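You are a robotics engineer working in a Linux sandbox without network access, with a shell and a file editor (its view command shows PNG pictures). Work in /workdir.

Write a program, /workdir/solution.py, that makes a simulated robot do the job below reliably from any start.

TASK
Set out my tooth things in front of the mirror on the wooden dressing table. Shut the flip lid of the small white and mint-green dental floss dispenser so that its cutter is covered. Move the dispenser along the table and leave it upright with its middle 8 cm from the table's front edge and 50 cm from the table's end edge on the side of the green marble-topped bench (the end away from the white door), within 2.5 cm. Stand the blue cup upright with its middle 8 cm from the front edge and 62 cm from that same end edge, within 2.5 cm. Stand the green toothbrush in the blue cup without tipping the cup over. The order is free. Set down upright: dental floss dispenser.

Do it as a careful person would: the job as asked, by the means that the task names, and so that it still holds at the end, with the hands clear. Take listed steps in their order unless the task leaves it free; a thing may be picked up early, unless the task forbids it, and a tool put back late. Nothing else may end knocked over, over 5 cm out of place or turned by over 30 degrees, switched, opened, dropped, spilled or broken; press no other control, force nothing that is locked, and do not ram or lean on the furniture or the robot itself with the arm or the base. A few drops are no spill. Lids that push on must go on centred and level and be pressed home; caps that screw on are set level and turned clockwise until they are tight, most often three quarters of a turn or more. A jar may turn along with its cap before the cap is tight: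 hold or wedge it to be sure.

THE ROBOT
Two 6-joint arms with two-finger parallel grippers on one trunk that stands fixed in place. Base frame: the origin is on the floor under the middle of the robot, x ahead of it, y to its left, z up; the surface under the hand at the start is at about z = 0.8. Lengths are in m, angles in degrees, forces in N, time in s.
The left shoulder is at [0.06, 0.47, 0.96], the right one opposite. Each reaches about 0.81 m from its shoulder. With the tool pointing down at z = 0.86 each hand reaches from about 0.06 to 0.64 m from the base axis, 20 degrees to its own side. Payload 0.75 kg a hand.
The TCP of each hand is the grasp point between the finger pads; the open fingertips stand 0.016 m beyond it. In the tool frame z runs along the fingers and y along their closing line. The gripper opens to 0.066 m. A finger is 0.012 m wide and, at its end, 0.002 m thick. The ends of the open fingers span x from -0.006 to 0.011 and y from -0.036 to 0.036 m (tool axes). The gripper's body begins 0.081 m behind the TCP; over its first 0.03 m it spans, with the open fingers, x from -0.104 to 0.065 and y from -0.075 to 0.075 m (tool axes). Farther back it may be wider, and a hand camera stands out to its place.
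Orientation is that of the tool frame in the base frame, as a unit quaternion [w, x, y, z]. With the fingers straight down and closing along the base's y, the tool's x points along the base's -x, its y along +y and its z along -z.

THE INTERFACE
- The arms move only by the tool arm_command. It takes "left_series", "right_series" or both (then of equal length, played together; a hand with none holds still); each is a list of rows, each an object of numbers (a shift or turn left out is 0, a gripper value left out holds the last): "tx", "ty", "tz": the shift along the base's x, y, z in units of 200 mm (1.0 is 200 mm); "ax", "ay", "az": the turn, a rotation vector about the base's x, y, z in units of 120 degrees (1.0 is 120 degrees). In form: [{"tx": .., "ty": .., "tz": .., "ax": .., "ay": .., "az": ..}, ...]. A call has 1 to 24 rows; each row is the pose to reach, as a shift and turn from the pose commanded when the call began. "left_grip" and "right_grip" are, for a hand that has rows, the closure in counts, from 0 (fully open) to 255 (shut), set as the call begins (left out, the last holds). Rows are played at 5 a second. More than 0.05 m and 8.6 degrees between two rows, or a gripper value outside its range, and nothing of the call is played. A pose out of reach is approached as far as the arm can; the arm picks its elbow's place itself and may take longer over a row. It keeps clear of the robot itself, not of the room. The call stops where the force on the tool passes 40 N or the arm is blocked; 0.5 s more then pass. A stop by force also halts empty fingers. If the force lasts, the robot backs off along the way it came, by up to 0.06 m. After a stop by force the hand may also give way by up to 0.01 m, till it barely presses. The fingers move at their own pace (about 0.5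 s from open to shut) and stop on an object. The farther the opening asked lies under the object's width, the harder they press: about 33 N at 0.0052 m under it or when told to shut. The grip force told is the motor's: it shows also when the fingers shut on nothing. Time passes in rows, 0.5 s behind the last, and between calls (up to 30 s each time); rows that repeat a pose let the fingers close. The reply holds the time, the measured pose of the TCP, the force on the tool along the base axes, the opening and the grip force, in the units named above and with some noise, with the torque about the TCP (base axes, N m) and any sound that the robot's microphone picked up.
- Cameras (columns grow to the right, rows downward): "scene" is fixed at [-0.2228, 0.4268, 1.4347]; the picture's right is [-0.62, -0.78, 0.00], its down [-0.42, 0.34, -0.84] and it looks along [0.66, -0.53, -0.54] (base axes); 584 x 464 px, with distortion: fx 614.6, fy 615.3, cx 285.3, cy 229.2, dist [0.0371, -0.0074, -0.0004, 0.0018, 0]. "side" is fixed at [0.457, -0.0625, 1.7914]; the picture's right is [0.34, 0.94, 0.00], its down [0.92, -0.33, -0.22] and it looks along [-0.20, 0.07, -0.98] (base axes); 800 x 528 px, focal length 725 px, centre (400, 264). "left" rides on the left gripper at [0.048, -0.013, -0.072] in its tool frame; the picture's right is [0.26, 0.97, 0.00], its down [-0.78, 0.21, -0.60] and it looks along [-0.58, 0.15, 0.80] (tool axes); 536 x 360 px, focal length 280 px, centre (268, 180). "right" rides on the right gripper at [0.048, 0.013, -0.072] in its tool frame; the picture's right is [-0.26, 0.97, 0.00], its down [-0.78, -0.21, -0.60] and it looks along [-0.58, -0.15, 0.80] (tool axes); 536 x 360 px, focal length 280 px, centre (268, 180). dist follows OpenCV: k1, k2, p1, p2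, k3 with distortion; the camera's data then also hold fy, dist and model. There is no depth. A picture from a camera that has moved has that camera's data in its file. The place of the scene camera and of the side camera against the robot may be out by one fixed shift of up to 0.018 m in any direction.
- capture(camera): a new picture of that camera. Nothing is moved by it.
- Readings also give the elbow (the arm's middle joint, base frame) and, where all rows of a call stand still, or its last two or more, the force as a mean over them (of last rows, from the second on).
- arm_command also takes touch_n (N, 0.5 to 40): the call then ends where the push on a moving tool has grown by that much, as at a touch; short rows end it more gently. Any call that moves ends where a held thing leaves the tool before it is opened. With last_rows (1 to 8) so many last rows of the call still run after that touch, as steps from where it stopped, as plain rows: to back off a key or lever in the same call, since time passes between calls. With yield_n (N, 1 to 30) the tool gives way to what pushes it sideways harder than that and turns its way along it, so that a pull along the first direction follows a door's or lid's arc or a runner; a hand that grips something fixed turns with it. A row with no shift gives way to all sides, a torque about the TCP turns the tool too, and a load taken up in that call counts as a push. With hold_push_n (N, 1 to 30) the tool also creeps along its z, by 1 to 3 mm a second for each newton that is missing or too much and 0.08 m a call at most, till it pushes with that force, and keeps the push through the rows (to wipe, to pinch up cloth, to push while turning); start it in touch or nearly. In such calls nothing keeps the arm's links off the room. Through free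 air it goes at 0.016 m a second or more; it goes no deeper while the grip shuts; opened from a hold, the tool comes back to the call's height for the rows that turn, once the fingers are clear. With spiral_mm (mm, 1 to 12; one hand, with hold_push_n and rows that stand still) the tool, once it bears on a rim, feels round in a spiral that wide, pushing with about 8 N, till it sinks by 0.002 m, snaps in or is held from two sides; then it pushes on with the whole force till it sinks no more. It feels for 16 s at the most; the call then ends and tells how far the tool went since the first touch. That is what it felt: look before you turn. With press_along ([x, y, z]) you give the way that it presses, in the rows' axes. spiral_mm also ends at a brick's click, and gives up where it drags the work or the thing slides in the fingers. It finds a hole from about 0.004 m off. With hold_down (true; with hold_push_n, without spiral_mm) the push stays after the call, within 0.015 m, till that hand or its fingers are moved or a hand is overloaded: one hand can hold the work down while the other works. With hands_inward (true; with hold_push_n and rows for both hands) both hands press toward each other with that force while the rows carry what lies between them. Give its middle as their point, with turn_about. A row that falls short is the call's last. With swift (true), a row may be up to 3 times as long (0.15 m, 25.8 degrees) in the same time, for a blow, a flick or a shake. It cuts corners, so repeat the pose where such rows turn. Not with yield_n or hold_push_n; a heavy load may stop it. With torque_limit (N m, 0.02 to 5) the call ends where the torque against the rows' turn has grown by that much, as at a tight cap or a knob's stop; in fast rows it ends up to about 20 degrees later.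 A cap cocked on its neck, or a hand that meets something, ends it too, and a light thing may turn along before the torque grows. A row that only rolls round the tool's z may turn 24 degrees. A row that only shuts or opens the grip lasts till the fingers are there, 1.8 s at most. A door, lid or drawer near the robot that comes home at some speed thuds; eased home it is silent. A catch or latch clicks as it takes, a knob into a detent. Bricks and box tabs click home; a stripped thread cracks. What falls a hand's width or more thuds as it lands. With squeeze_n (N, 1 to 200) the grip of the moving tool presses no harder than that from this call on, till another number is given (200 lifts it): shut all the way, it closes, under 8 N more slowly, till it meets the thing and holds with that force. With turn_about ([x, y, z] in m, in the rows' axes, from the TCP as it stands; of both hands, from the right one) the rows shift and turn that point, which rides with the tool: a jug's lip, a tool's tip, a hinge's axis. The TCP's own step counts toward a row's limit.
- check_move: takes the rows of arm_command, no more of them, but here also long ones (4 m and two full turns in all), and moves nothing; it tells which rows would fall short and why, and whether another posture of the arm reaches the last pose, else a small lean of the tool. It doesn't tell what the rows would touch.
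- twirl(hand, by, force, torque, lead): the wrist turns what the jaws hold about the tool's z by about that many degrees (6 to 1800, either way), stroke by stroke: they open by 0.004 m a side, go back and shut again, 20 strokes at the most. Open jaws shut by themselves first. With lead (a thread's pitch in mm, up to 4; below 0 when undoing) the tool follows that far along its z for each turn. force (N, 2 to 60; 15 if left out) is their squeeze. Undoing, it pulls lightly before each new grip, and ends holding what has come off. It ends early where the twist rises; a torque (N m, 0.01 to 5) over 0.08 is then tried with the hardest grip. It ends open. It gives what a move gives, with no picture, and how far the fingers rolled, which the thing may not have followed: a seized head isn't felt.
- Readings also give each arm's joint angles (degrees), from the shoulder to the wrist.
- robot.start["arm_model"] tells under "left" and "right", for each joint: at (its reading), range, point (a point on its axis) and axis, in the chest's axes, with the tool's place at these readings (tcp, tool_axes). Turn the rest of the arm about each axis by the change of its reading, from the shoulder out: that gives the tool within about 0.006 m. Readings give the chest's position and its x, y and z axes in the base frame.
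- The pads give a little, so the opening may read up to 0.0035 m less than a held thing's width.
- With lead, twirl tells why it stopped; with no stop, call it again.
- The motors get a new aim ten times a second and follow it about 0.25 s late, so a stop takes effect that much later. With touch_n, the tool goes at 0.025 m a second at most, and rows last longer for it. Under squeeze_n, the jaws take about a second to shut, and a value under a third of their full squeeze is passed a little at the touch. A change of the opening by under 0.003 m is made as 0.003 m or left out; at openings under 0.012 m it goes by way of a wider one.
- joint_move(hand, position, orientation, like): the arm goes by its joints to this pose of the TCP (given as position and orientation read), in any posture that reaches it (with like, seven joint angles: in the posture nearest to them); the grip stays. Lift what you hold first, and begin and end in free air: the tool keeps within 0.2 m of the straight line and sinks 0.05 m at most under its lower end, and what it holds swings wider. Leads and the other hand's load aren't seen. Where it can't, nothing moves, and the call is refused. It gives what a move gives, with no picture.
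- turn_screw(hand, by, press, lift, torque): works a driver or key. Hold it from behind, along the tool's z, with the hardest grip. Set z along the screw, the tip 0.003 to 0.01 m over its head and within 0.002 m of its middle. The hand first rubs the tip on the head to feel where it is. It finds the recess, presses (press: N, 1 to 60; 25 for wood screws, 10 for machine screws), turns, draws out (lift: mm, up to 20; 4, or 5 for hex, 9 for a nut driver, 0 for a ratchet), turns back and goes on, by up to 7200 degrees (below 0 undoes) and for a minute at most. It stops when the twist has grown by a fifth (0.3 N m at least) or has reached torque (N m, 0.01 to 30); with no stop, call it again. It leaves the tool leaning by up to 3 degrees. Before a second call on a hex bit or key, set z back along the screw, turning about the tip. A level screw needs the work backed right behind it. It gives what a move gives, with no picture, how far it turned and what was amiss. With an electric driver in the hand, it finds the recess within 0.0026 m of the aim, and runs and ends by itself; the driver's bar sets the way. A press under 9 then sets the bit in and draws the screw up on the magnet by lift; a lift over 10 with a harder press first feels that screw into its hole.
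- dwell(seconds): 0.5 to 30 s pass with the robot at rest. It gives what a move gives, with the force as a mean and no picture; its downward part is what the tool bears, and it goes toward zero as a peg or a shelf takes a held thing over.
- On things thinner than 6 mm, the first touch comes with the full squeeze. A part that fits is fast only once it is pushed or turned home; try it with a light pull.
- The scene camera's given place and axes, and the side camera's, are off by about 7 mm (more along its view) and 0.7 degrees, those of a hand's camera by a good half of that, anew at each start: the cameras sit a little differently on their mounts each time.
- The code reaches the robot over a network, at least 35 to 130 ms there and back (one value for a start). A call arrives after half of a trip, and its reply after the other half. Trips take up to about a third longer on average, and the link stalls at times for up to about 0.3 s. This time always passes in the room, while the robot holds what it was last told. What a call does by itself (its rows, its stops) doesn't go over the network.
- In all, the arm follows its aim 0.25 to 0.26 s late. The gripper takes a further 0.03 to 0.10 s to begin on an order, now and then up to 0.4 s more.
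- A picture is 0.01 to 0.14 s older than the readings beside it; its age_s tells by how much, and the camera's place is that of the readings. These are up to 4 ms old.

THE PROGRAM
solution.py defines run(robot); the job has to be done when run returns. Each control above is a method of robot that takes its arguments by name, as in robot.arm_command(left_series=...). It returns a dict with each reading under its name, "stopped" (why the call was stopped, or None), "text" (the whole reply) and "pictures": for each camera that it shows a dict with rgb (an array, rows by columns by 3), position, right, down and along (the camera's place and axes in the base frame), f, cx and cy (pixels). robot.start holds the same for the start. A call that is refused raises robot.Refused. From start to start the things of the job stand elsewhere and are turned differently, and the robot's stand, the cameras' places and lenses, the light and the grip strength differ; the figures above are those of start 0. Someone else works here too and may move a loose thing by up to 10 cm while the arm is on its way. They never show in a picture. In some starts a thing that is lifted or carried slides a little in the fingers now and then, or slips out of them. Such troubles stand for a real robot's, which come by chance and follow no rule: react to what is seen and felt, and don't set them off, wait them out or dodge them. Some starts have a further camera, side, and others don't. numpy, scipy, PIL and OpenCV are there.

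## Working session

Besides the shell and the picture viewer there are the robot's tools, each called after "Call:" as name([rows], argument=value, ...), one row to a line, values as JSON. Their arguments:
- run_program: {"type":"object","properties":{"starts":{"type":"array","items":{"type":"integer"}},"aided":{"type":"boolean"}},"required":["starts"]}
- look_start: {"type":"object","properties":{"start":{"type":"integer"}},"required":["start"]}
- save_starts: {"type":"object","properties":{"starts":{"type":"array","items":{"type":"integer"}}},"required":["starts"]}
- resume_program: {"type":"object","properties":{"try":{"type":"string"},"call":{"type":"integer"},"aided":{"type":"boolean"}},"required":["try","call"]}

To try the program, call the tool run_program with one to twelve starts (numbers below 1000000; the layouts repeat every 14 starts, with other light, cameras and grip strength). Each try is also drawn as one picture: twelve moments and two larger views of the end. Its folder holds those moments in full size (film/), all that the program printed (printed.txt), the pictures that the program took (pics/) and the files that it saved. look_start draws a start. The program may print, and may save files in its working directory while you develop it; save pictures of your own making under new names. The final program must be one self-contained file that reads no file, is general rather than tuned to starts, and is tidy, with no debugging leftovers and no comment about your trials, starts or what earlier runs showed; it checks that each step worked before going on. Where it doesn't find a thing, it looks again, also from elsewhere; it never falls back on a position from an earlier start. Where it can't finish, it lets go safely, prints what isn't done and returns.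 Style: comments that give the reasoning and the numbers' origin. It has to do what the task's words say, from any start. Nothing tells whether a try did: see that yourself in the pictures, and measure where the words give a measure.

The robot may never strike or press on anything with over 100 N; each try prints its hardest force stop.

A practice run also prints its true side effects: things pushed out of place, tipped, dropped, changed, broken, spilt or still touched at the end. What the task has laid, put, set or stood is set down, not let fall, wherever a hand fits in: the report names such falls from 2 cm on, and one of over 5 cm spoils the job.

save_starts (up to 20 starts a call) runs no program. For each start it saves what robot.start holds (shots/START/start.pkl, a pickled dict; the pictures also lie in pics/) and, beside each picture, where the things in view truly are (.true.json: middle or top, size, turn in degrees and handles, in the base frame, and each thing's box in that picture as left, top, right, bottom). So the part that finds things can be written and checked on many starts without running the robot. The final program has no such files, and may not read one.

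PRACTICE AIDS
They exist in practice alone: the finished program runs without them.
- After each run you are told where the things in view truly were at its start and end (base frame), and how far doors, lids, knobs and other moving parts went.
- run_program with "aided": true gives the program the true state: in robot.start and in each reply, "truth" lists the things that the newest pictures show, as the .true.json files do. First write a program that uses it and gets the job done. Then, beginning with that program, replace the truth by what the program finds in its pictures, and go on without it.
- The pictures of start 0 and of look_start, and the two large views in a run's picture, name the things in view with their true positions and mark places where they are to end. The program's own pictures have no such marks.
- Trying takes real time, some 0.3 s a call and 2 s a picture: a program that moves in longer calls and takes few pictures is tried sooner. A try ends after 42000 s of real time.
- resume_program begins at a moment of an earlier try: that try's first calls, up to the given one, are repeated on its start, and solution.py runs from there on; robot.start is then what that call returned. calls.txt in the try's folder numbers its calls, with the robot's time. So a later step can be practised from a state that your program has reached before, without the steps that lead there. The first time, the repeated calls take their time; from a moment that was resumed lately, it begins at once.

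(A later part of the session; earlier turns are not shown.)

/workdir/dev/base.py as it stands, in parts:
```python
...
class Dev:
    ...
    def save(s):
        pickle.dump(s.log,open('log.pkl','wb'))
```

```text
truly, at the end (base frame, m): dental floss box lid middle [0.355, 0.112, 0.842], turned to -0.0 degrees (shut 0.0, open 130.0); dental floss box middle [0.355, 0.111, 0.818], turned 180.0 degrees; dressing table top [0.362, -0.11, 0.8], turned -90.0 degrees; rinse cup middle [0.352, -0.009, 0.843], turned 9.0 degrees; toothbrush middle [0.353, -0.033, 0.889], turned -88.0 degrees; lipstick cap middle [0.36, 0.47, 0.847], turned -94.0 degrees; lipstick cap middle [0.39, 0.472, 0.847], turned -89.0 degrees; lipstick middle [0.36, 0.47, 0.832], turned -94.0 degrees; lipstick cap middle [0.42, 0.47, 0.847], turned -84.0 degrees; hair wax jar lid middle [0.4, 0.332, 0.843], turned -91.0 degrees; lipstick middle [0.39, 0.472, 0.832], turned -89.0 degrees; claw hair clip jaw middle [0.396, 0.412, 0.815], turned to -0.0 degrees (shut 0.0, open 38.0); lipstick middle [0.42, 0.47, 0.832], turned -84.0 degrees; curling iron switch middle [0.396, -0.28, 0.841], slid to 0.0 (shut 0.0, open 0.022); hair wax jar middle [0.4, 0.332, 0.823], turned -91.0 degrees; claw hair clip middle [0.416, 0.411, 0.822], turned -92.0 degrees
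truly, parts that move: dental floss box lid turns from 0 (shut) to 130 (open) degrees: 110 at the start, -0 to 110.1 on the way, -0 at the end; curling iron switch slides from 0 (shut) to 22 (open) mm: 0 at the start, 0 to 0 on the way, 0 at the end; mirror face turns from 0 (shut) to 40 (open) degrees: 0 at the start, 0 to 0 on the way, 0 at the end; curling iron clamp turns from 0 (shut) to 25 (open) degrees: -0 at the start, -0 to -0 on the way, -0 at the end; hair dryer switch slides from 0 (shut) to 24 (open) mm: -0 at the start, -0 to -0 on the way, -0 at the end; lighted mirror dial turns from 0 (shut) to 120 (open) degrees: 0 at the start, 0 to 0 on the way, 0 at the end; center dresser drawer slides from 0 (shut) to 328 (open) mm: 0 at the start, 0 to 0 on the way, 0 at the end; heated roller set switch slides from 0 (shut) to 16 (open) mm: 0 at the start, 0 to 0 on the way, 0 at the end
The tooth things are set out.

start 116: the program ran to its end; ended at 319 s after 215 calls; force stops 0; side effects: none; picture: runs/029_start116/film.png
truly, at the start (base frame, m): dental floss box lid middle [0.384, -0.031, 0.842], turned to 110.0 degrees (shut 0.0, open 130.0); dental floss box middle [0.4, -0.027, 0.818], turned 105.0 degrees; dressing table top [0.362, -0.11, 0.8], turned -90.0 degrees; rinse cup middle [0.316, -0.075, 0.843], turned -58.0 degrees; toothbrush middle [0.434, 0.138, 0.808], turned -101.0 degrees; hair wax jar lid middle [0.4, 0.332, 0.843], turned -91.0 degrees; curling iron switch middle [0.396, -0.28, 0.841], slid to 0.0 (shut 0.0, open 0.022); hair wax jar middle [0.4, 0.332, 0.823], turned -91.0 degrees; mirror face middle [0.623, 0.05, 1.035], turned to 0.0 degrees (shut 0.0, open 40.0); heated roller set switch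 middle [0.528, 0.34, 0.841], slid to 0.0 (shut 0.0, open 0.016); claw hair clip jaw middle [0.396, 0.412, 0.815], turned to -0.0 degrees (shut 0.0, open 38.0); nail polish bottle cap middle [0.574, -0.128, 0.855], turned -85.0 degrees; nail polish bottle cap middle [0.574, -0.092, 0.855], turned -82.0 degrees; curling iron middle [0.513, -0.28, 0.821], turned 0.0 degrees; lighted mirror dial middle [0.586, 0.05, 0.835], turned to 0.0 degrees (shut 0.0, open 120.0); heated roller middle [0.577, 0.324, 0.861], turned -90.0 degrees
truly, at the end (base frame, m): dental floss box lid middle [0.352, 0.108, 0.842], turned to -0.0 degrees (shut 0.0, open 130.0); dental floss box middle [0.352, 0.109, 0.818], turned 2.0 degrees; dressing table top [0.362, -0.11, 0.8], turned -90.0 degrees; rinse cup middle [0.352, -0.01, 0.843], turned -57.0 degrees; toothbrush middle [0.349, -0.034, 0.888], turned -96.0 degrees; lipstick cap middle [0.36, 0.47, 0.847], turned -94.0 degrees; lipstick cap middle [0.391, 0.471, 0.847], turned -89.0 degrees; lipstick middle [0.36, 0.47, 0.832], turned -94.0 degrees; lipstick cap middle [0.42, 0.47, 0.847], turned -84.0 degrees; hair wax jar lid middle [0.4, 0.332, 0.843], turned -91.0 degrees; lipstick middle [0.391, 0.471, 0.832], turned -89.0 degrees; claw hair clip jaw middle [0.396, 0.412, 0.815], turned to -0.0 degrees (shut 0.0, open 38.0); lipstick middle [0.42, 0.47, 0.832], turned -84.0 degrees; hair wax jar middle [0.4, 0.332, 0.823], turned -91.0 degrees; claw hair clip middle [0.416, 0.411, 0.822], turned -92.0 degrees; curling iron switch middle [0.396, -0.28, 0.841], slid to 0.0 (shut 0.0, open 0.022)
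truly, parts that move: dental floss box lid turns from 0 (shut) to 130 (open) degrees: 110 at the start, -0 to 110.1 on the way, -0 at the end; curling iron switch slides from 0 (shut) to 22 (open) mm: 0 at the start, 0 to 0 on the way, 0 at the end; mirror face turns from 0 (shut) to 40 (open) degrees: 0 at the start, 0 to 0 on the way, 0 at the end; heated roller set switch slides from 0 (shut) to 16 (open) mm: 0 at the start, 0 to 0 on the way, 0 at the end; claw hair clip jaw turns from 0 (shut) to 38 (open) degrees: -0 at the start, -0 to -0 on the way, -0 at the end; lighted mirror dial turns from 0 (shut) to 120 (open) degrees: 0 at the start, 0 to 0 on the way, 0 at the end; hair dryer switch slides from 0 (shut) to 24 (open) mm: -0 at the start, -0 to -0 on the way, -0 at the end; center dresser drawer slides from 0 (shut) to 328 (open) mm: 0 at the start, 0 to 0 on the way, 0 at the end
The tooth things are set out.

start 117: the program ran to its end; ended at 311 s after 222 calls; force stops 0; side effects: none; picture: runs/029_start117/film.png
truly, at the start (base frame, m): dental floss box lid middle [0.371, -0.114, 0.842], turned to 110.0 degrees (shut 0.0, open 130.0); dental floss box middle [0.357, -0.105, 0.818], turned -124.0 degrees; dressing table top [0.362, -0.11, 0.8], turned -90.0 degrees; rinse cup middle [0.44, -0.148, 0.843], turned -110.0 degrees; toothbrush middle [0.438, 0.137, 0.808], turned -85.0 degrees; curling iron switch middle [0.396, -0.28, 0.841], slid to 0.0 (shut 0.0, open 0.022); curling iron middle [0.513, -0.28, 0.821], turned 0.0 degrees; nail polish bottle cap middle [0.574, -0.128, 0.855], turned -85.0 degrees; mirror face middle [0.623, 0.05, 1.035], turned to 0.0 degrees (shut 0.0, open 40.0); curling iron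 clamp middle [0.546, -0.28, 0.844], turned to -0.0 degrees (shut 0.0, open 25.0); nail polish bottle cap middle [0.574, -0.092, 0.855], turned -82.0 degrees; hair wax jar lid middle [0.4, 0.332, 0.843], turned -91.0 degrees; nail polish bottle middle [0.574, -0.128, 0.825], turned -85.0 degrees; nail polish bottle cap middle [0.61, -0.128, 0.855], turned -81.0 degrees; nail polish bottle middle [0.574, -0.092, 0.825], turned -82.0 degrees; nail polish bottle cap middle [0.61, -0.093, 0.855], turned -94.0 degrees
truly, at the end (base frame, m): dental floss box lid middle [0.349, 0.103, 0.842], turned to -0.0 degrees (shut 0.0, open 130.0); dental floss box middle [0.349, 0.104, 0.818], turned 0.0 degrees; dressing table top [0.362, -0.11, 0.8], turned -90.0 degrees; rinse cup middle [0.35, -0.015, 0.843], turned -110.0 degrees; toothbrush middle [0.349, -0.038, 0.889], turned -91.0 degrees; hair wax jar lid middle [0.4, 0.332, 0.843], turned -91.0 degrees; claw hair clip jaw middle [0.396, 0.412, 0.815], turned to -0.0 degrees (shut 0.0, open 38.0); curling iron switch middle [0.396, -0.28, 0.841], slid to 0.0 (shut 0.0, open 0.022); hair wax jar middle [0.4, 0.332, 0.823], turned -91.0 degrees; claw hair clip middle [0.416, 0.411, 0.822], turned -92.0 degrees; hair dryer switch middle [0.393, -0.606, 0.843], slid to -0.0 (shut 0.0, open 0.024); hair dryer middle [0.434, -0.552, 0.837], turned -90.0 degrees; heated roller set switch middle [0.528, 0.34, 0.841], slid to 0.0 (shut 0.0, open 0.016); curling iron middle [0.513, -0.28, 0.821], turned 0.0 degrees; heated roller middle [0.577, 0.368, 0.861], turned -90.0 degrees; heated roller set lid middle [0.601, 0.391, 0.886], turned to -0.0 degrees (shut 0.0, open 100.0)
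truly, parts that move: dental floss box lid turns from 0 (shut) to 130 (open) degrees: 110 at the start, -0 to 110.1 on the way, -0 at the end; curling iron switch slides from 0 (shut) to 22 (open) mm: 0 at the start, 0 to 0 on the way, 0 at the end; mirror face turns from 0 (shut) to 40 (open) degrees: 0 at the start, 0 to 0 on the way, 0 at the end; curling iron clamp turns from 0 (shut) to 25 (open) degrees: -0 at the start, -0 to -0 on the way, -0 at the end; hair dryer switch slides from 0 (shut) to 24 (open) mm: -0 at the start, -0 to -0 on the way, -0 at the end; lighted mirror dial turns from 0 (shut) to 120 (open) degrees: 0 at the start, 0 to 0 on the way, 0 at the end; center dresser drawer slides from 0 (shut) to 328 (open) mm: 0 at the start, 0 to 0 on the way, 0 at the end; heated roller set switch slides from 0 (shut) to 16 (open) mm: 0 at the start, 0 to 0 on the way, 0 at the end
The tooth things are set out.

start 118: the program ran to its end; ended at 295 s after 193 calls; force stops 0; side effects: none; picture: runs/029_start118/film.png
truly, at the start (base frame, m): dental floss box lid middle [0.346, -0.068, 0.842], turned to 110.0 degrees (shut 0.0, open 130.0); dental floss box middle [0.352, -0.053, 0.818], turned 159.0 degrees; dressing table top [0.362, -0.16, 0.8], turned -90.0 degrees; rinse cup middle [0.448, -0.204, 0.843], turned -125.0 degrees; toothbrush middle [0.436, 0.061, 0.808], turned 96.0 degrees; curling iron switch middle [0.396, -0.33, 0.841], slid to 0.0 (shut 0.0, open 0.022); hair wax jar lid middle [0.4, 0.282, 0.843], turned -91.0 degrees; mirror face middle [0.623, 0.0, 1.035], turned to 0.0 degrees (shut 0.0, open 40.0); hair wax jar middle [0.4, 0.282, 0.823], turned -91.0 degrees; nail polish bottle cap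 middle [0.574, -0.178, 0.855], turned -85.0 degrees; nail polish bottle cap middle [0.574, -0.142, 0.855], turned -82.0 degrees; curling iron middle [0.513, -0.33, 0.821], turned 0.0 degrees; lighted mirror dial middle [0.586, 0.0, 0.835], turned to 0.0 degrees (shut 0.0, open 120.0); curling iron clamp middle [0.546, -0.33, 0.844], turned to -0.0 degrees (shut 0.0, open 25.0); nail polish bottle middle [0.574, -0.178, 0.825], turned -85.0 degrees; nail polish bottle cap middle [0.61, -0.178, 0.855], turned -81.0 degrees
truly, at the end (base frame, m): dental floss box lid middle [0.353, 0.058, 0.842], turned to -0.0 degrees (shut 0.0, open 130.0); dental floss box middle [0.353, 0.058, 0.818], turned -180.0 degrees; dressing table top [0.362, -0.16, 0.8], turned -90.0 degrees; rinse cup middle [0.353, -0.064, 0.843], turned -126.0 degrees; toothbrush middle [0.37, -0.081, 0.889], turned -46.0 degrees; lipstick cap middle [0.36, 0.42, 0.847], turned -94.0 degrees; lipstick cap middle [0.391, 0.421, 0.847], turned -89.0 degrees; lipstick middle [0.36, 0.42, 0.832], turned -94.0 degrees; lipstick cap middle [0.42, 0.42, 0.847], turned -84.0 degrees; curling iron switch middle [0.396, -0.33, 0.841], slid to 0.0 (shut 0.0, open 0.022); lipstick middle [0.391, 0.421, 0.832], turned -89.0 degrees; eye shadow compact lid middle [0.39, 0.482, 0.815], turned to -0.0 degrees (shut 0.0, open 115.0); hair wax jar lid middle [0.4, 0.282, 0.843], turned -91.0 degrees; lipstick middle [0.42, 0.42, 0.832], turned -84.0 degrees; claw hair clip jaw middle [0.396, 0.362, 0.815], turned to -0.0 degrees (shut 0.0, open 38.0); eye shadow compact middle [0.391, 0.482, 0.805], turned -89.0 degrees
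truly, parts that move: dental floss box lid turns from 0 (shut) to 130 (open) degrees: 110 at the start, -0 to 110 on the way, -0 at the end; curling iron switch slides from 0 (shut) to 22 (open) mm: 0 at the start, 0 to 0 on the way, 0 at the end; mirror face turns from 0 (shut) to 40 (open) degrees: 0 at the start, 0 to 0 on the way, 0 at the end; lighted mirror dial turns from 0 (shut) to 120 (open) degrees: 0 at the start, 0 to 0 on the way, 0 at the end; curling iron clamp turns from 0 (shut) to 25 (open) degrees: -0 at the start, -0 to -0 on the way, -0 at the end; hair dryer switch slides from 0 (shut) to 24 (open) mm: -0 at the start, -0 to -0 on the way, -0 at the end; heated roller set switch slides from 0 (shut) to 16 (open) mm: 0 at the start, 0 to 0 on the way, 0 at the end; claw hair clip jaw turns from 0 (shut) to 38 (open) degrees: -0 at the start, -0 to -0 on the way, -0 at the end
The tooth things are set out.

start 119: the program ran to its end; ended at 474 s after 324 calls; force stops 0; side effects: none; picture: runs/029_start119/film.png
truly, at the start (base frame, m): dental floss box lid middle [0.301, -0.155, 0.842], turned to 110.0 degrees (shut 0.0, open 130.0); dental floss box middle [0.287, -0.164, 0.818], turned -56.0 degrees; dressing table top [0.362, -0.16, 0.8], turned -90.0 degrees; rinse cup middle [0.422, -0.044, 0.843], turned -1.0 degrees; toothbrush middle [0.441, 0.02, 0.808], turned -180.0 degrees; curling iron switch middle [0.396, -0.33, 0.841], slid to 0.0 (shut 0.0, open 0.022); curling iron middle [0.513, -0.33, 0.821], turned 0.0 degrees; nail polish bottle cap middle [0.574, -0.178, 0.855], turned -85.0 degrees; curling iron clamp middle [0.546, -0.33, 0.844], turned to -0.0 degrees (shut 0.0, open 25.0); nail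 polish bottle cap middle [0.574, -0.142, 0.855], turned -82.0 degrees; nail polish bottle middle [0.574, -0.178, 0.825], turned -85.0 degrees; nail polish bottle cap middle [0.61, -0.178, 0.855], turned -81.0 degrees; hair wax jar lid middle [0.4, 0.282, 0.843], turned -91.0 degrees; nail polish bottle cap middle [0.61, -0.143, 0.855], turned -94.0 degrees; nail polish bottle middle [0.574, -0.142, 0.825], turned -82.0 degrees; mirror face middle [0.623, 0.0, 1.035], turned to 0.0 degrees (shut 0.0, open 40.0)
truly, at the end (base frame, m): dental floss box lid middle [0.357, 0.058, 0.842], turned to -0.0 degrees (shut 0.0, open 130.0); dental floss box middle [0.357, 0.058, 0.818], turned -179.0 degrees; dressing table top [0.362, -0.16, 0.8], turned -90.0 degrees; rinse cup middle [0.358, -0.06, 0.843], turned -2.0 degrees; toothbrush middle [0.353, -0.083, 0.889], turned -101.0 degrees; curling iron switch middle [0.396, -0.33, 0.841], slid to 0.0 (shut 0.0, open 0.022); hair wax jar lid middle [0.4, 0.282, 0.843], turned -91.0 degrees; hair wax jar middle [0.4, 0.282, 0.823], turned -91.0 degrees; curling iron middle [0.513, -0.33, 0.821], turned 0.0 degrees; hair dryer switch middle [0.393, -0.656, 0.843], slid to -0.0 (shut 0.0, open 0.024); curling iron clamp middle [0.546, -0.33, 0.844], turned to -0.0 degrees (shut 0.0, open 25.0); hair dryer middle [0.434, -0.602, 0.837], turned -90.0 degrees; heated roller set switch middle [0.528, 0.29, 0.841], slid to 0.0 (shut 0.0, open 0.016); heated roller middle [0.577, 0.406, 0.861], turned -90.0 degrees; curling iron cord middle [0.548, -0.379, 0.809]; heated roller middle [0.577, 0.362, 0.861], turned -90.0 degrees
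truly, parts that move: dental floss box lid turns from 0 (shut) to 130 (open) degrees: 110 at the start, -0 to 110.1 on the way, -0 at the end; curling iron switch slides from 0 (shut) to 22 (open) mm: 0 at the start, 0 to 0 on the way, 0 at the end; curling iron clamp turns from 0 (shut) to 25 (open) degrees: -0 at the start, -0 to -0 on the way, -0 at the end; mirror face turns from 0 (shut) to 40 (open) degrees: 0 at the start, 0 to 0 on the way, 0 at the end; hair dryer switch slides from 0 (shut) to 24 (open) mm: -0 at the start, -0 to -0 on the way, -0 at the end; lighted mirror dial turns from 0 (shut) to 120 (open) degrees: 0 at the start, 0 to 0 on the way, 0 at the end; heated roller set switch slides from 0 (shut) to 16 (open) mm: 0 at the start, 0 to 0 on the way, 0 at the end; claw hair clip jaw turns from 0 (shut) to 38 (open) degrees: -0 at the start, -0 to -0 on the way, -0 at the end
Looking again: the cup is not where it was.
The tooth things are set out.

start 120: the program ran to its end; ended at 342 s after 227 calls; force stops 0; side effects: none; picture: runs/029_start120/film.png
truly, at the start (base frame, m): dental floss box lid middle [0.371, -0.071, 0.842], turned to 110.0 degrees (shut 0.0, open 130.0); dental floss box middle [0.384, -0.06, 0.818], turned 131.0 degrees; dressing table top [0.362, -0.16, 0.8], turned -90.0 degrees; rinse cup middle [0.397, -0.18, 0.843], turned 27.0 degrees; toothbrush middle [0.451, 0.071, 0.808], turned 91.0 degrees; curling iron switch middle [0.396, -0.33, 0.841], slid to 0.0 (shut 0.0, open 0.022); curling iron middle [0.513, -0.33, 0.821], turned 0.0 degrees; nail polish bottle cap middle [0.574, -0.178, 0.855], turned -85.0 degrees; curling iron clamp middle [0.546, -0.33, 0.844], turned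 to -0.0 degrees (shut 0.0, open 25.0); nail polish bottle cap middle [0.574, -0.142, 0.855], turned -82.0 degrees; hair wax jar lid middle [0.4, 0.282, 0.843], turned -91.0 degrees; mirror face middle [0.623, 0.0, 1.035], turned to 0.0 degrees (shut 0.0, open 40.0); nail polish bottle middle [0.574, -0.178, 0.825], turned -85.0 degrees; nail polish bottle cap middle [0.61, -0.178, 0.855], turned -81.0 degrees; nail polish bottle middle [0.574, -0.142, 0.825], turned -82.0 degrees; nail polish bottle cap middle [0.61, -0.143, 0.855], turned -94.0 degrees
truly, at the end (base frame, m): dental floss box lid middle [0.353, 0.059, 0.842], turned to -0.0 degrees (shut 0.0, open 130.0); dental floss box middle [0.353, 0.059, 0.818], turned 0.0 degrees; dressing table top [0.362, -0.16, 0.8], turned -90.0 degrees; rinse cup middle [0.35, -0.057, 0.843], turned 26.0 degrees; toothbrush middle [0.369, -0.072, 0.888], turned -38.0 degrees; lipstick cap middle [0.36, 0.42, 0.847], turned -94.0 degrees; lipstick cap middle [0.391, 0.421, 0.847], turned -89.0 degrees; lipstick middle [0.36, 0.42, 0.832], turned -94.0 degrees; lipstick cap middle [0.42, 0.42, 0.847], turned -84.0 degrees; lipstick middle [0.391, 0.421, 0.832], turned -89.0 degrees; curling iron switch middle [0.396, -0.33, 0.841], slid to 0.0 (shut 0.0, open 0.022); eye shadow compact lid middle [0.39, 0.482, 0.815], turned to -0.0 degrees (shut 0.0, open 115.0); lipstick middle [0.42, 0.42, 0.832], turned -84.0 degrees; claw hair clip jaw middle [0.396, 0.362, 0.815], turned to -0.0 degrees (shut 0.0, open 38.0); hair wax jar lid middle [0.4, 0.282, 0.843], turned -91.0 degrees; eye shadow compact middle [0.391, 0.482, 0.805], turned -89.0 degrees
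truly, parts that move: dental floss box lid turns from 0 (shut) to 130 (open) degrees: 110 at the start, -0 to 110.1 on the way, -0 at the end; curling iron switch slides from 0 (shut) to 22 (open) mm: 0 at the start, 0 to 0 on the way, 0 at the end; curling iron clamp turns from 0 (shut) to 25 (open) degrees: -0 at the start, -0 to -0 on the way, -0 at the end; mirror face turns from 0 (shut) to 40 (open) degrees: 0 at the start, 0 to 0 on the way, 0 at the end; lighted mirror dial turns from 0 (shut) to 120 (open) degrees: 0 at the start, 0 to 0 on the way, 0 at the end; hair dryer switch slides from 0 (shut) to 24 (open) mm: -0 at the start, -0 to -0 on the way, -0 at the end; claw hair clip jaw turns from 0 (shut) to 38 (open) degrees: -0 at the start, -0 to -0 on the way, -0 at the end; heated roller set switch slides from 0 (shut) to 16 (open) mm: 0 at the start, 0 to 0 on the way, 0 at the end
The tooth things are set out.

start 121: the program ran to its end; ended at 325 s after 221 calls; force stops 0; side effects: none; picture: runs/029_start121/film.png
truly, at the start (base frame, m): dental floss box lid middle [0.387, -0.12, 0.842], turned to 110.0 degrees (shut 0.0, open 130.0); dental floss box middle [0.38, -0.105, 0.818], turned -154.0 degrees; dressing table top [0.362, -0.06, 0.8], turned -90.0 degrees; rinse cup middle [0.431, 0.034, 0.843], turned -23.0 degrees; toothbrush middle [0.441, 0.12, 0.808], turned -180.0 degrees; curling iron switch middle [0.396, -0.23, 0.841], slid to 0.0 (shut 0.0, open 0.022); curling iron middle [0.513, -0.23, 0.821], turned 0.0 degrees; mirror face middle [0.623, 0.1, 1.035], turned to 0.0 degrees (shut 0.0, open 40.0); curling iron clamp middle [0.546, -0.23, 0.844], turned to -0.0 degrees (shut 0.0, open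 25.0); nail polish bottle cap middle [0.574, -0.078, 0.855], turned -85.0 degrees; nail polish bottle cap middle [0.574, -0.042, 0.855], turned -82.0 degrees; hair wax jar lid middle [0.4, 0.382, 0.843], turned -91.0 degrees; lighted mirror dial middle [0.586, 0.1, 0.835], turned to 0.0 degrees (shut 0.0, open 120.0); nail polish bottle middle [0.574, -0.078, 0.825], turned -85.0 degrees; hair wax jar middle [0.4, 0.382, 0.823], turned -91.0 degrees; nail polish bottle middle [0.574, -0.042, 0.825], turned -82.0 degrees
truly, at the end (base frame, m): dental floss box lid middle [0.352, 0.154, 0.842], turned to -0.0 degrees (shut 0.0, open 130.0); dental floss box middle [0.352, 0.153, 0.818], turned -179.0 degrees; dressing table top [0.362, -0.06, 0.8], turned -90.0 degrees; rinse cup middle [0.353, 0.034, 0.843], turned -22.0 degrees; toothbrush middle [0.336, 0.017, 0.888], turned -136.0 degrees; lipstick cap middle [0.36, 0.52, 0.847], turned -94.0 degrees; hair wax jar lid middle [0.4, 0.382, 0.843], turned -91.0 degrees; lipstick cap middle [0.39, 0.522, 0.847], turned -89.0 degrees; lipstick middle [0.36, 0.52, 0.832], turned -94.0 degrees; lipstick cap middle [0.42, 0.52, 0.847], turned -84.0 degrees; hair wax jar middle [0.4, 0.382, 0.823], turned -91.0 degrees; claw hair clip jaw middle [0.396, 0.462, 0.815], turned to -0.0 degrees (shut 0.0, open 38.0); hair dryer switch middle [0.393, -0.556, 0.843], slid to -0.0 (shut 0.0, open 0.024); lipstick middle [0.39, 0.522, 0.832], turned -89.0 degrees; claw hair clip middle [0.416, 0.461, 0.822], turned -92.0 degrees; lipstick middle [0.42, 0.52, 0.832], turned -84.0 degrees
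truly, parts that move: dental floss box lid turns from 0 (shut) to 130 (open) degrees: 110 at the start, -0 to 110 on the way, -0 at the end; curling iron switch slides from 0 (shut) to 22 (open) mm: 0 at the start, 0 to 0 on the way, 0 at the end; mirror face turns from 0 (shut) to 40 (open) degrees: 0 at the start, 0 to 0 on the way, 0 at the end; curling iron clamp turns from 0 (shut) to 25 (open) degrees: -0 at the start, -0 to -0 on the way, -0 at the end; lighted mirror dial turns from 0 (shut) to 120 (open) degrees: 0 at the start, 0 to 0 on the way, 0 at the end; hair dryer switch slides from 0 (shut) to 24 (open) mm: -0 at the start, -0 to -0 on the way, -0 at the end; center dresser drawer slides from 0 (shut) to 328 (open) mm: 0 at the start, 0 to 0 on the way, 0 at the end; heated roller set switch slides from 0 (shut) to 16 (open) mm: 0 at the start, 0 to 0 on the way, 0 at the end
The tooth things are set out.

start 122: the program ran to its end; ended at 347 s after 220 calls; force stops 0; side effects: none; picture: runs/029_start122/film.png
truly, at the start (base frame, m): dental floss box lid middle [0.33, -0.073, 0.842], turned to 110.0 degrees (shut 0.0, open 130.0); dental floss box middle [0.344, -0.082, 0.818], turned 58.0 degrees; dressing table top [0.412, -0.06, 0.8], turned -90.0 degrees; rinse cup middle [0.474, -0.078, 0.843], turned 0.0 degrees; toothbrush middle [0.453, 0.088, 0.808], turned 89.0 degrees; curling iron switch middle [0.446, -0.23, 0.841], slid to 0.0 (shut 0.0, open 0.022); curling iron middle [0.563, -0.23, 0.821], turned 0.0 degrees; mirror face middle [0.673, 0.1, 1.035], turned to 0.0 degrees (shut 0.0, open 40.0); hair wax jar lid middle [0.45, 0.382, 0.843], turned -91.0 degrees; curling iron clamp middle [0.596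, -0.23, 0.844], turned to -0.0 degrees (shut 0.0, open 25.0); hair wax jar middle [0.45, 0.382, 0.823], turned -91.0 degrees; nail polish bottle cap middle [0.624, -0.078, 0.855], turned -85.0 degrees; nail polish bottle cap middle [0.624, -0.042, 0.855], turned -82.0 degrees; lighted mirror dial middle [0.636, 0.1, 0.835], turned to 0.0 degrees (shut 0.0, open 120.0); nail polish bottle middle [0.624, -0.078, 0.825], turned -85.0 degrees; nail polish bottle middle [0.624, -0.042, 0.825], turned -82.0 degrees
truly, at the end (base frame, m): dental floss box lid middle [0.402, 0.156, 0.842], turned to -0.0 degrees (shut 0.0, open 130.0); dental floss box middle [0.402, 0.156, 0.818], turned 15.0 degrees; dressing table top [0.412, -0.06, 0.8], turned -90.0 degrees; rinse cup middle [0.397, 0.033, 0.843], turned -7.0 degrees; toothbrush middle [0.385, 0.013, 0.888], turned -122.0 degrees; lipstick cap middle [0.41, 0.52, 0.847], turned -94.0 degrees; hair wax jar lid middle [0.45, 0.382, 0.843], turned -91.0 degrees; lipstick middle [0.41, 0.52, 0.832], turned -94.0 degrees; hair wax jar middle [0.45, 0.382, 0.823], turned -91.0 degrees; hair dryer switch middle [0.443, -0.556, 0.843], slid to -0.0 (shut 0.0, open 0.024); claw hair clip jaw middle [0.446, 0.462, 0.815], turned to -0.0 degrees (shut 0.0, open 38.0); lipstick middle [0.44, 0.522, 0.832], turned -89.0 degrees; claw hair clip middle [0.466, 0.461, 0.822], turned -92.0 degrees; lipstick middle [0.47, 0.52, 0.832], turned -84.0 degrees; curling iron switch middle [0.446, -0.23, 0.841], slid to 0.0 (shut 0.0, open 0.022); hair dryer middle [0.484, -0.502, 0.837], turned -90.0 degrees
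truly, parts that move: dental floss box lid turns from 0 (shut) to 130 (open) degrees: 110 at the start, -0 to 110.1 on the way, -0 at the end; curling iron switch slides from 0 (shut) to 22 (open) mm: 0 at the start, 0 to 0 on the way, 0 at the end; mirror face turns from 0 (shut) to 40 (open) degrees: 0 at the start, 0 to 0 on the way, 0 at the end; curling iron clamp turns from 0 (shut) to 25 (open) degrees: -0 at the start, -0 to -0 on the way, -0 at the end; lighted mirror dial turns from 0 (shut) to 120 (open) degrees: 0 at the start, 0 to 0 on the way, 0 at the end; hair dryer switch slides from 0 (shut) to 24 (open) mm: -0 at the start, -0 to -0 on the way, -0 at the end; center dresser drawer slides from 0 (shut) to 328 (open) mm: 0 at the start, 0 to 0 on the way, 0 at the end; heated roller set switch slides from 0 (shut) to 16 (open) mm: 0 at the start, 0 to 0 on the way, 0 at the end
The tooth things are set out.

start 123: the program ran to its end; ended at 278 s after 197 calls; force stops 0; side effects: none; picture: runs/029_start123/film.png
truly, at the start (base frame, m): dental floss box lid middle [0.301, -0.071, 0.842], turned to 110.0 degrees (shut 0.0, open 130.0); dental floss box middle [0.317, -0.07, 0.818], turned 93.0 degrees; dressing table top [0.362, -0.16, 0.8], turned -90.0 degrees; rinse cup middle [0.431, -0.189, 0.843], turned 5.0 degrees; toothbrush middle [0.436, 0.083, 0.808], turned -112.0 degrees; curling iron switch middle [0.396, -0.33, 0.841], slid to 0.0 (shut 0.0, open 0.022); hair wax jar lid middle [0.4, 0.282, 0.843], turned -91.0 degrees; nail polish bottle cap middle [0.574, -0.178, 0.855], turned -85.0 degrees; nail polish bottle cap middle [0.574, -0.142, 0.855], turned -82.0 degrees; mirror face middle [0.623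, 0.0, 1.035], turned to 0.0 degrees (shut 0.0, open 40.0); curling iron middle [0.513, -0.33, 0.821], turned 0.0 degrees; hair wax jar middle [0.4, 0.282, 0.823], turned -91.0 degrees; nail polish bottle middle [0.574, -0.178, 0.825], turned -85.0 degrees; nail polish bottle middle [0.574, -0.142, 0.825], turned -82.0 degrees; curling iron clamp middle [0.546, -0.33, 0.844], turned to -0.0 degrees (shut 0.0, open 25.0); nail polish bottle cap middle [0.61, -0.178, 0.855], turned -81.0 degrees
truly, at the end (base frame, m): dental floss box lid middle [0.349, 0.06, 0.842], turned to -0.0 degrees (shut 0.0, open 130.0); dental floss box middle [0.349, 0.06, 0.818], turned -1.0 degrees; dressing table top [0.362, -0.16, 0.8], turned -90.0 degrees; rinse cup middle [0.35, -0.06, 0.843], turned 8.0 degrees; toothbrush middle [0.344, -0.083, 0.888], turned -108.0 degrees; lipstick cap middle [0.36, 0.42, 0.847], turned -94.0 degrees; lipstick middle [0.36, 0.42, 0.832], turned -94.0 degrees; curling iron switch middle [0.396, -0.33, 0.841], slid to 0.0 (shut 0.0, open 0.022); hair wax jar lid middle [0.4, 0.282, 0.843], turned -91.0 degrees; claw hair clip jaw middle [0.396, 0.362, 0.815], turned to -0.0 degrees (shut 0.0, open 38.0); claw hair clip middle [0.416, 0.361, 0.822], turned -92.0 degrees; hair wax jar middle [0.4, 0.282, 0.823], turned -91.0 degrees; hair dryer switch middle [0.393, -0.656, 0.843], slid to -0.0 (shut 0.0, open 0.024); curling iron middle [0.513, -0.33, 0.821], turned 0.0 degrees; hair dryer middle [0.434, -0.602, 0.837], turned -90.0 degrees; curling iron clamp middle [0.546, -0.33, 0.844], turned to -0.0 degrees (shut 0.0, open 25.0)
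truly, parts that move: dental floss box lid turns from 0 (shut) to 130 (open) degrees: 110 at the start, -0 to 110.1 on the way, -0 at the end; curling iron switch slides from 0 (shut) to 22 (open) mm: 0 at the start, 0 to 0 on the way, 0 at the end; mirror face turns from 0 (shut) to 40 (open) degrees: 0 at the start, 0 to 0 on the way, 0 at the end; curling iron clamp turns from 0 (shut) to 25 (open) degrees: -0 at the start, -0 to -0 on the way, -0 at the end; hair dryer switch slides from 0 (shut) to 24 (open) mm: -0 at the start, -0 to -0 on the way, -0 at the end; lighted mirror dial turns from 0 (shut) to 120 (open) degrees: 0 at the start, 0 to 0 on the way, 0 at the end; heated roller set switch slides from 0 (shut) to 16 (open) mm: 0 at the start, 0 to 0 on the way, 0 at the end; claw hair clip jaw turns from 0 (shut) to 38 (open) degrees: -0 at the start, -0 to -0 on the way, -0 at the end
The tooth things are set out.
```

View /workdir/runs/029_start114/film.png

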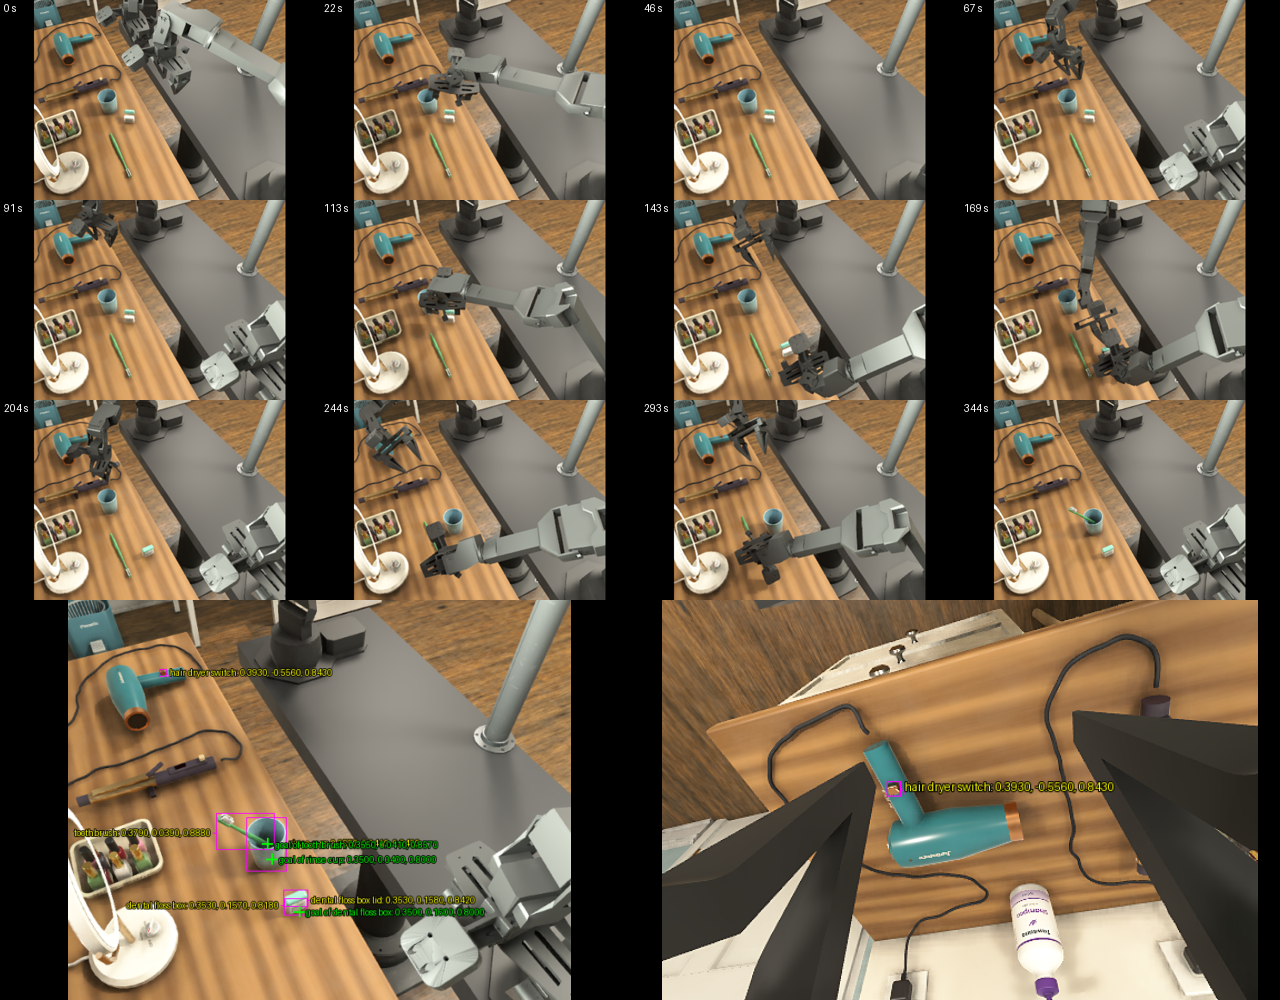

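```bash
cd /workdir/runs/029_start114; ls; ls pics | grep png | tail -16; sed -n 145,200p calls.txt | awk '{printf "%s:%s%s ", $1,$2,($4=="arm_command"?"":$4)}'
```

```text
calls.txt
film
film.png
pics
printed.txt
solution.py
099_left.png
102_left.png
109_right.png
113_left.png
151_left.png
162_right.png
164_right.png
177_right.png
187_left.png
190_left.png
209_left.png
218_left.png
221_left.png
233_right.png
248_right.png
255_left.png
145:217.2 146:218.3 147:219.4 148:220.2 149:221.3 150:222.9 151:223.1capture 152:230.9 153:231.9 154:232.8 155:233.8 156:238.5 157:240.2 158:241.1 159:242.1 160:242.2capture 161:244.5 162:244.6capture 163:247.6 164:248.6 165:249.5 166:250.3 167:251.4 168:252.2 169:253.7 170:254.9 171:256.1dwell 172:257.1 173:258.6 174:263.3 175:264.5 176:268.6 177:269.8 178:270.7 179:271.7 180:271.9capture 181:277.6 182:278.8 183:283.7 184:287.4 185:288.8 186:289.7 187:290.7 188:290.9capture 189:293.3 190:293.5capture 191:294.8 192:295.8 193:296.9 194:297.7 195:298.8 196:299.6 197:301.5 198:306.5 199:308.4 200:309.4 
```

```bash
cd /workdir; python3 - <<'E'
from PIL import Image
import glob
fs=[f'runs/029_start114/pics/{n}.png' for n in ('187_left','190_left','209_left','218_left')]
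im=Image.new('RGB',(1072,720))
for i,f in enumerate(fs): im.paste(Image.open(f),((i%2)*536,(i//2)*360))
im.save('view/a.png')
E
```

```text
(no output)
```

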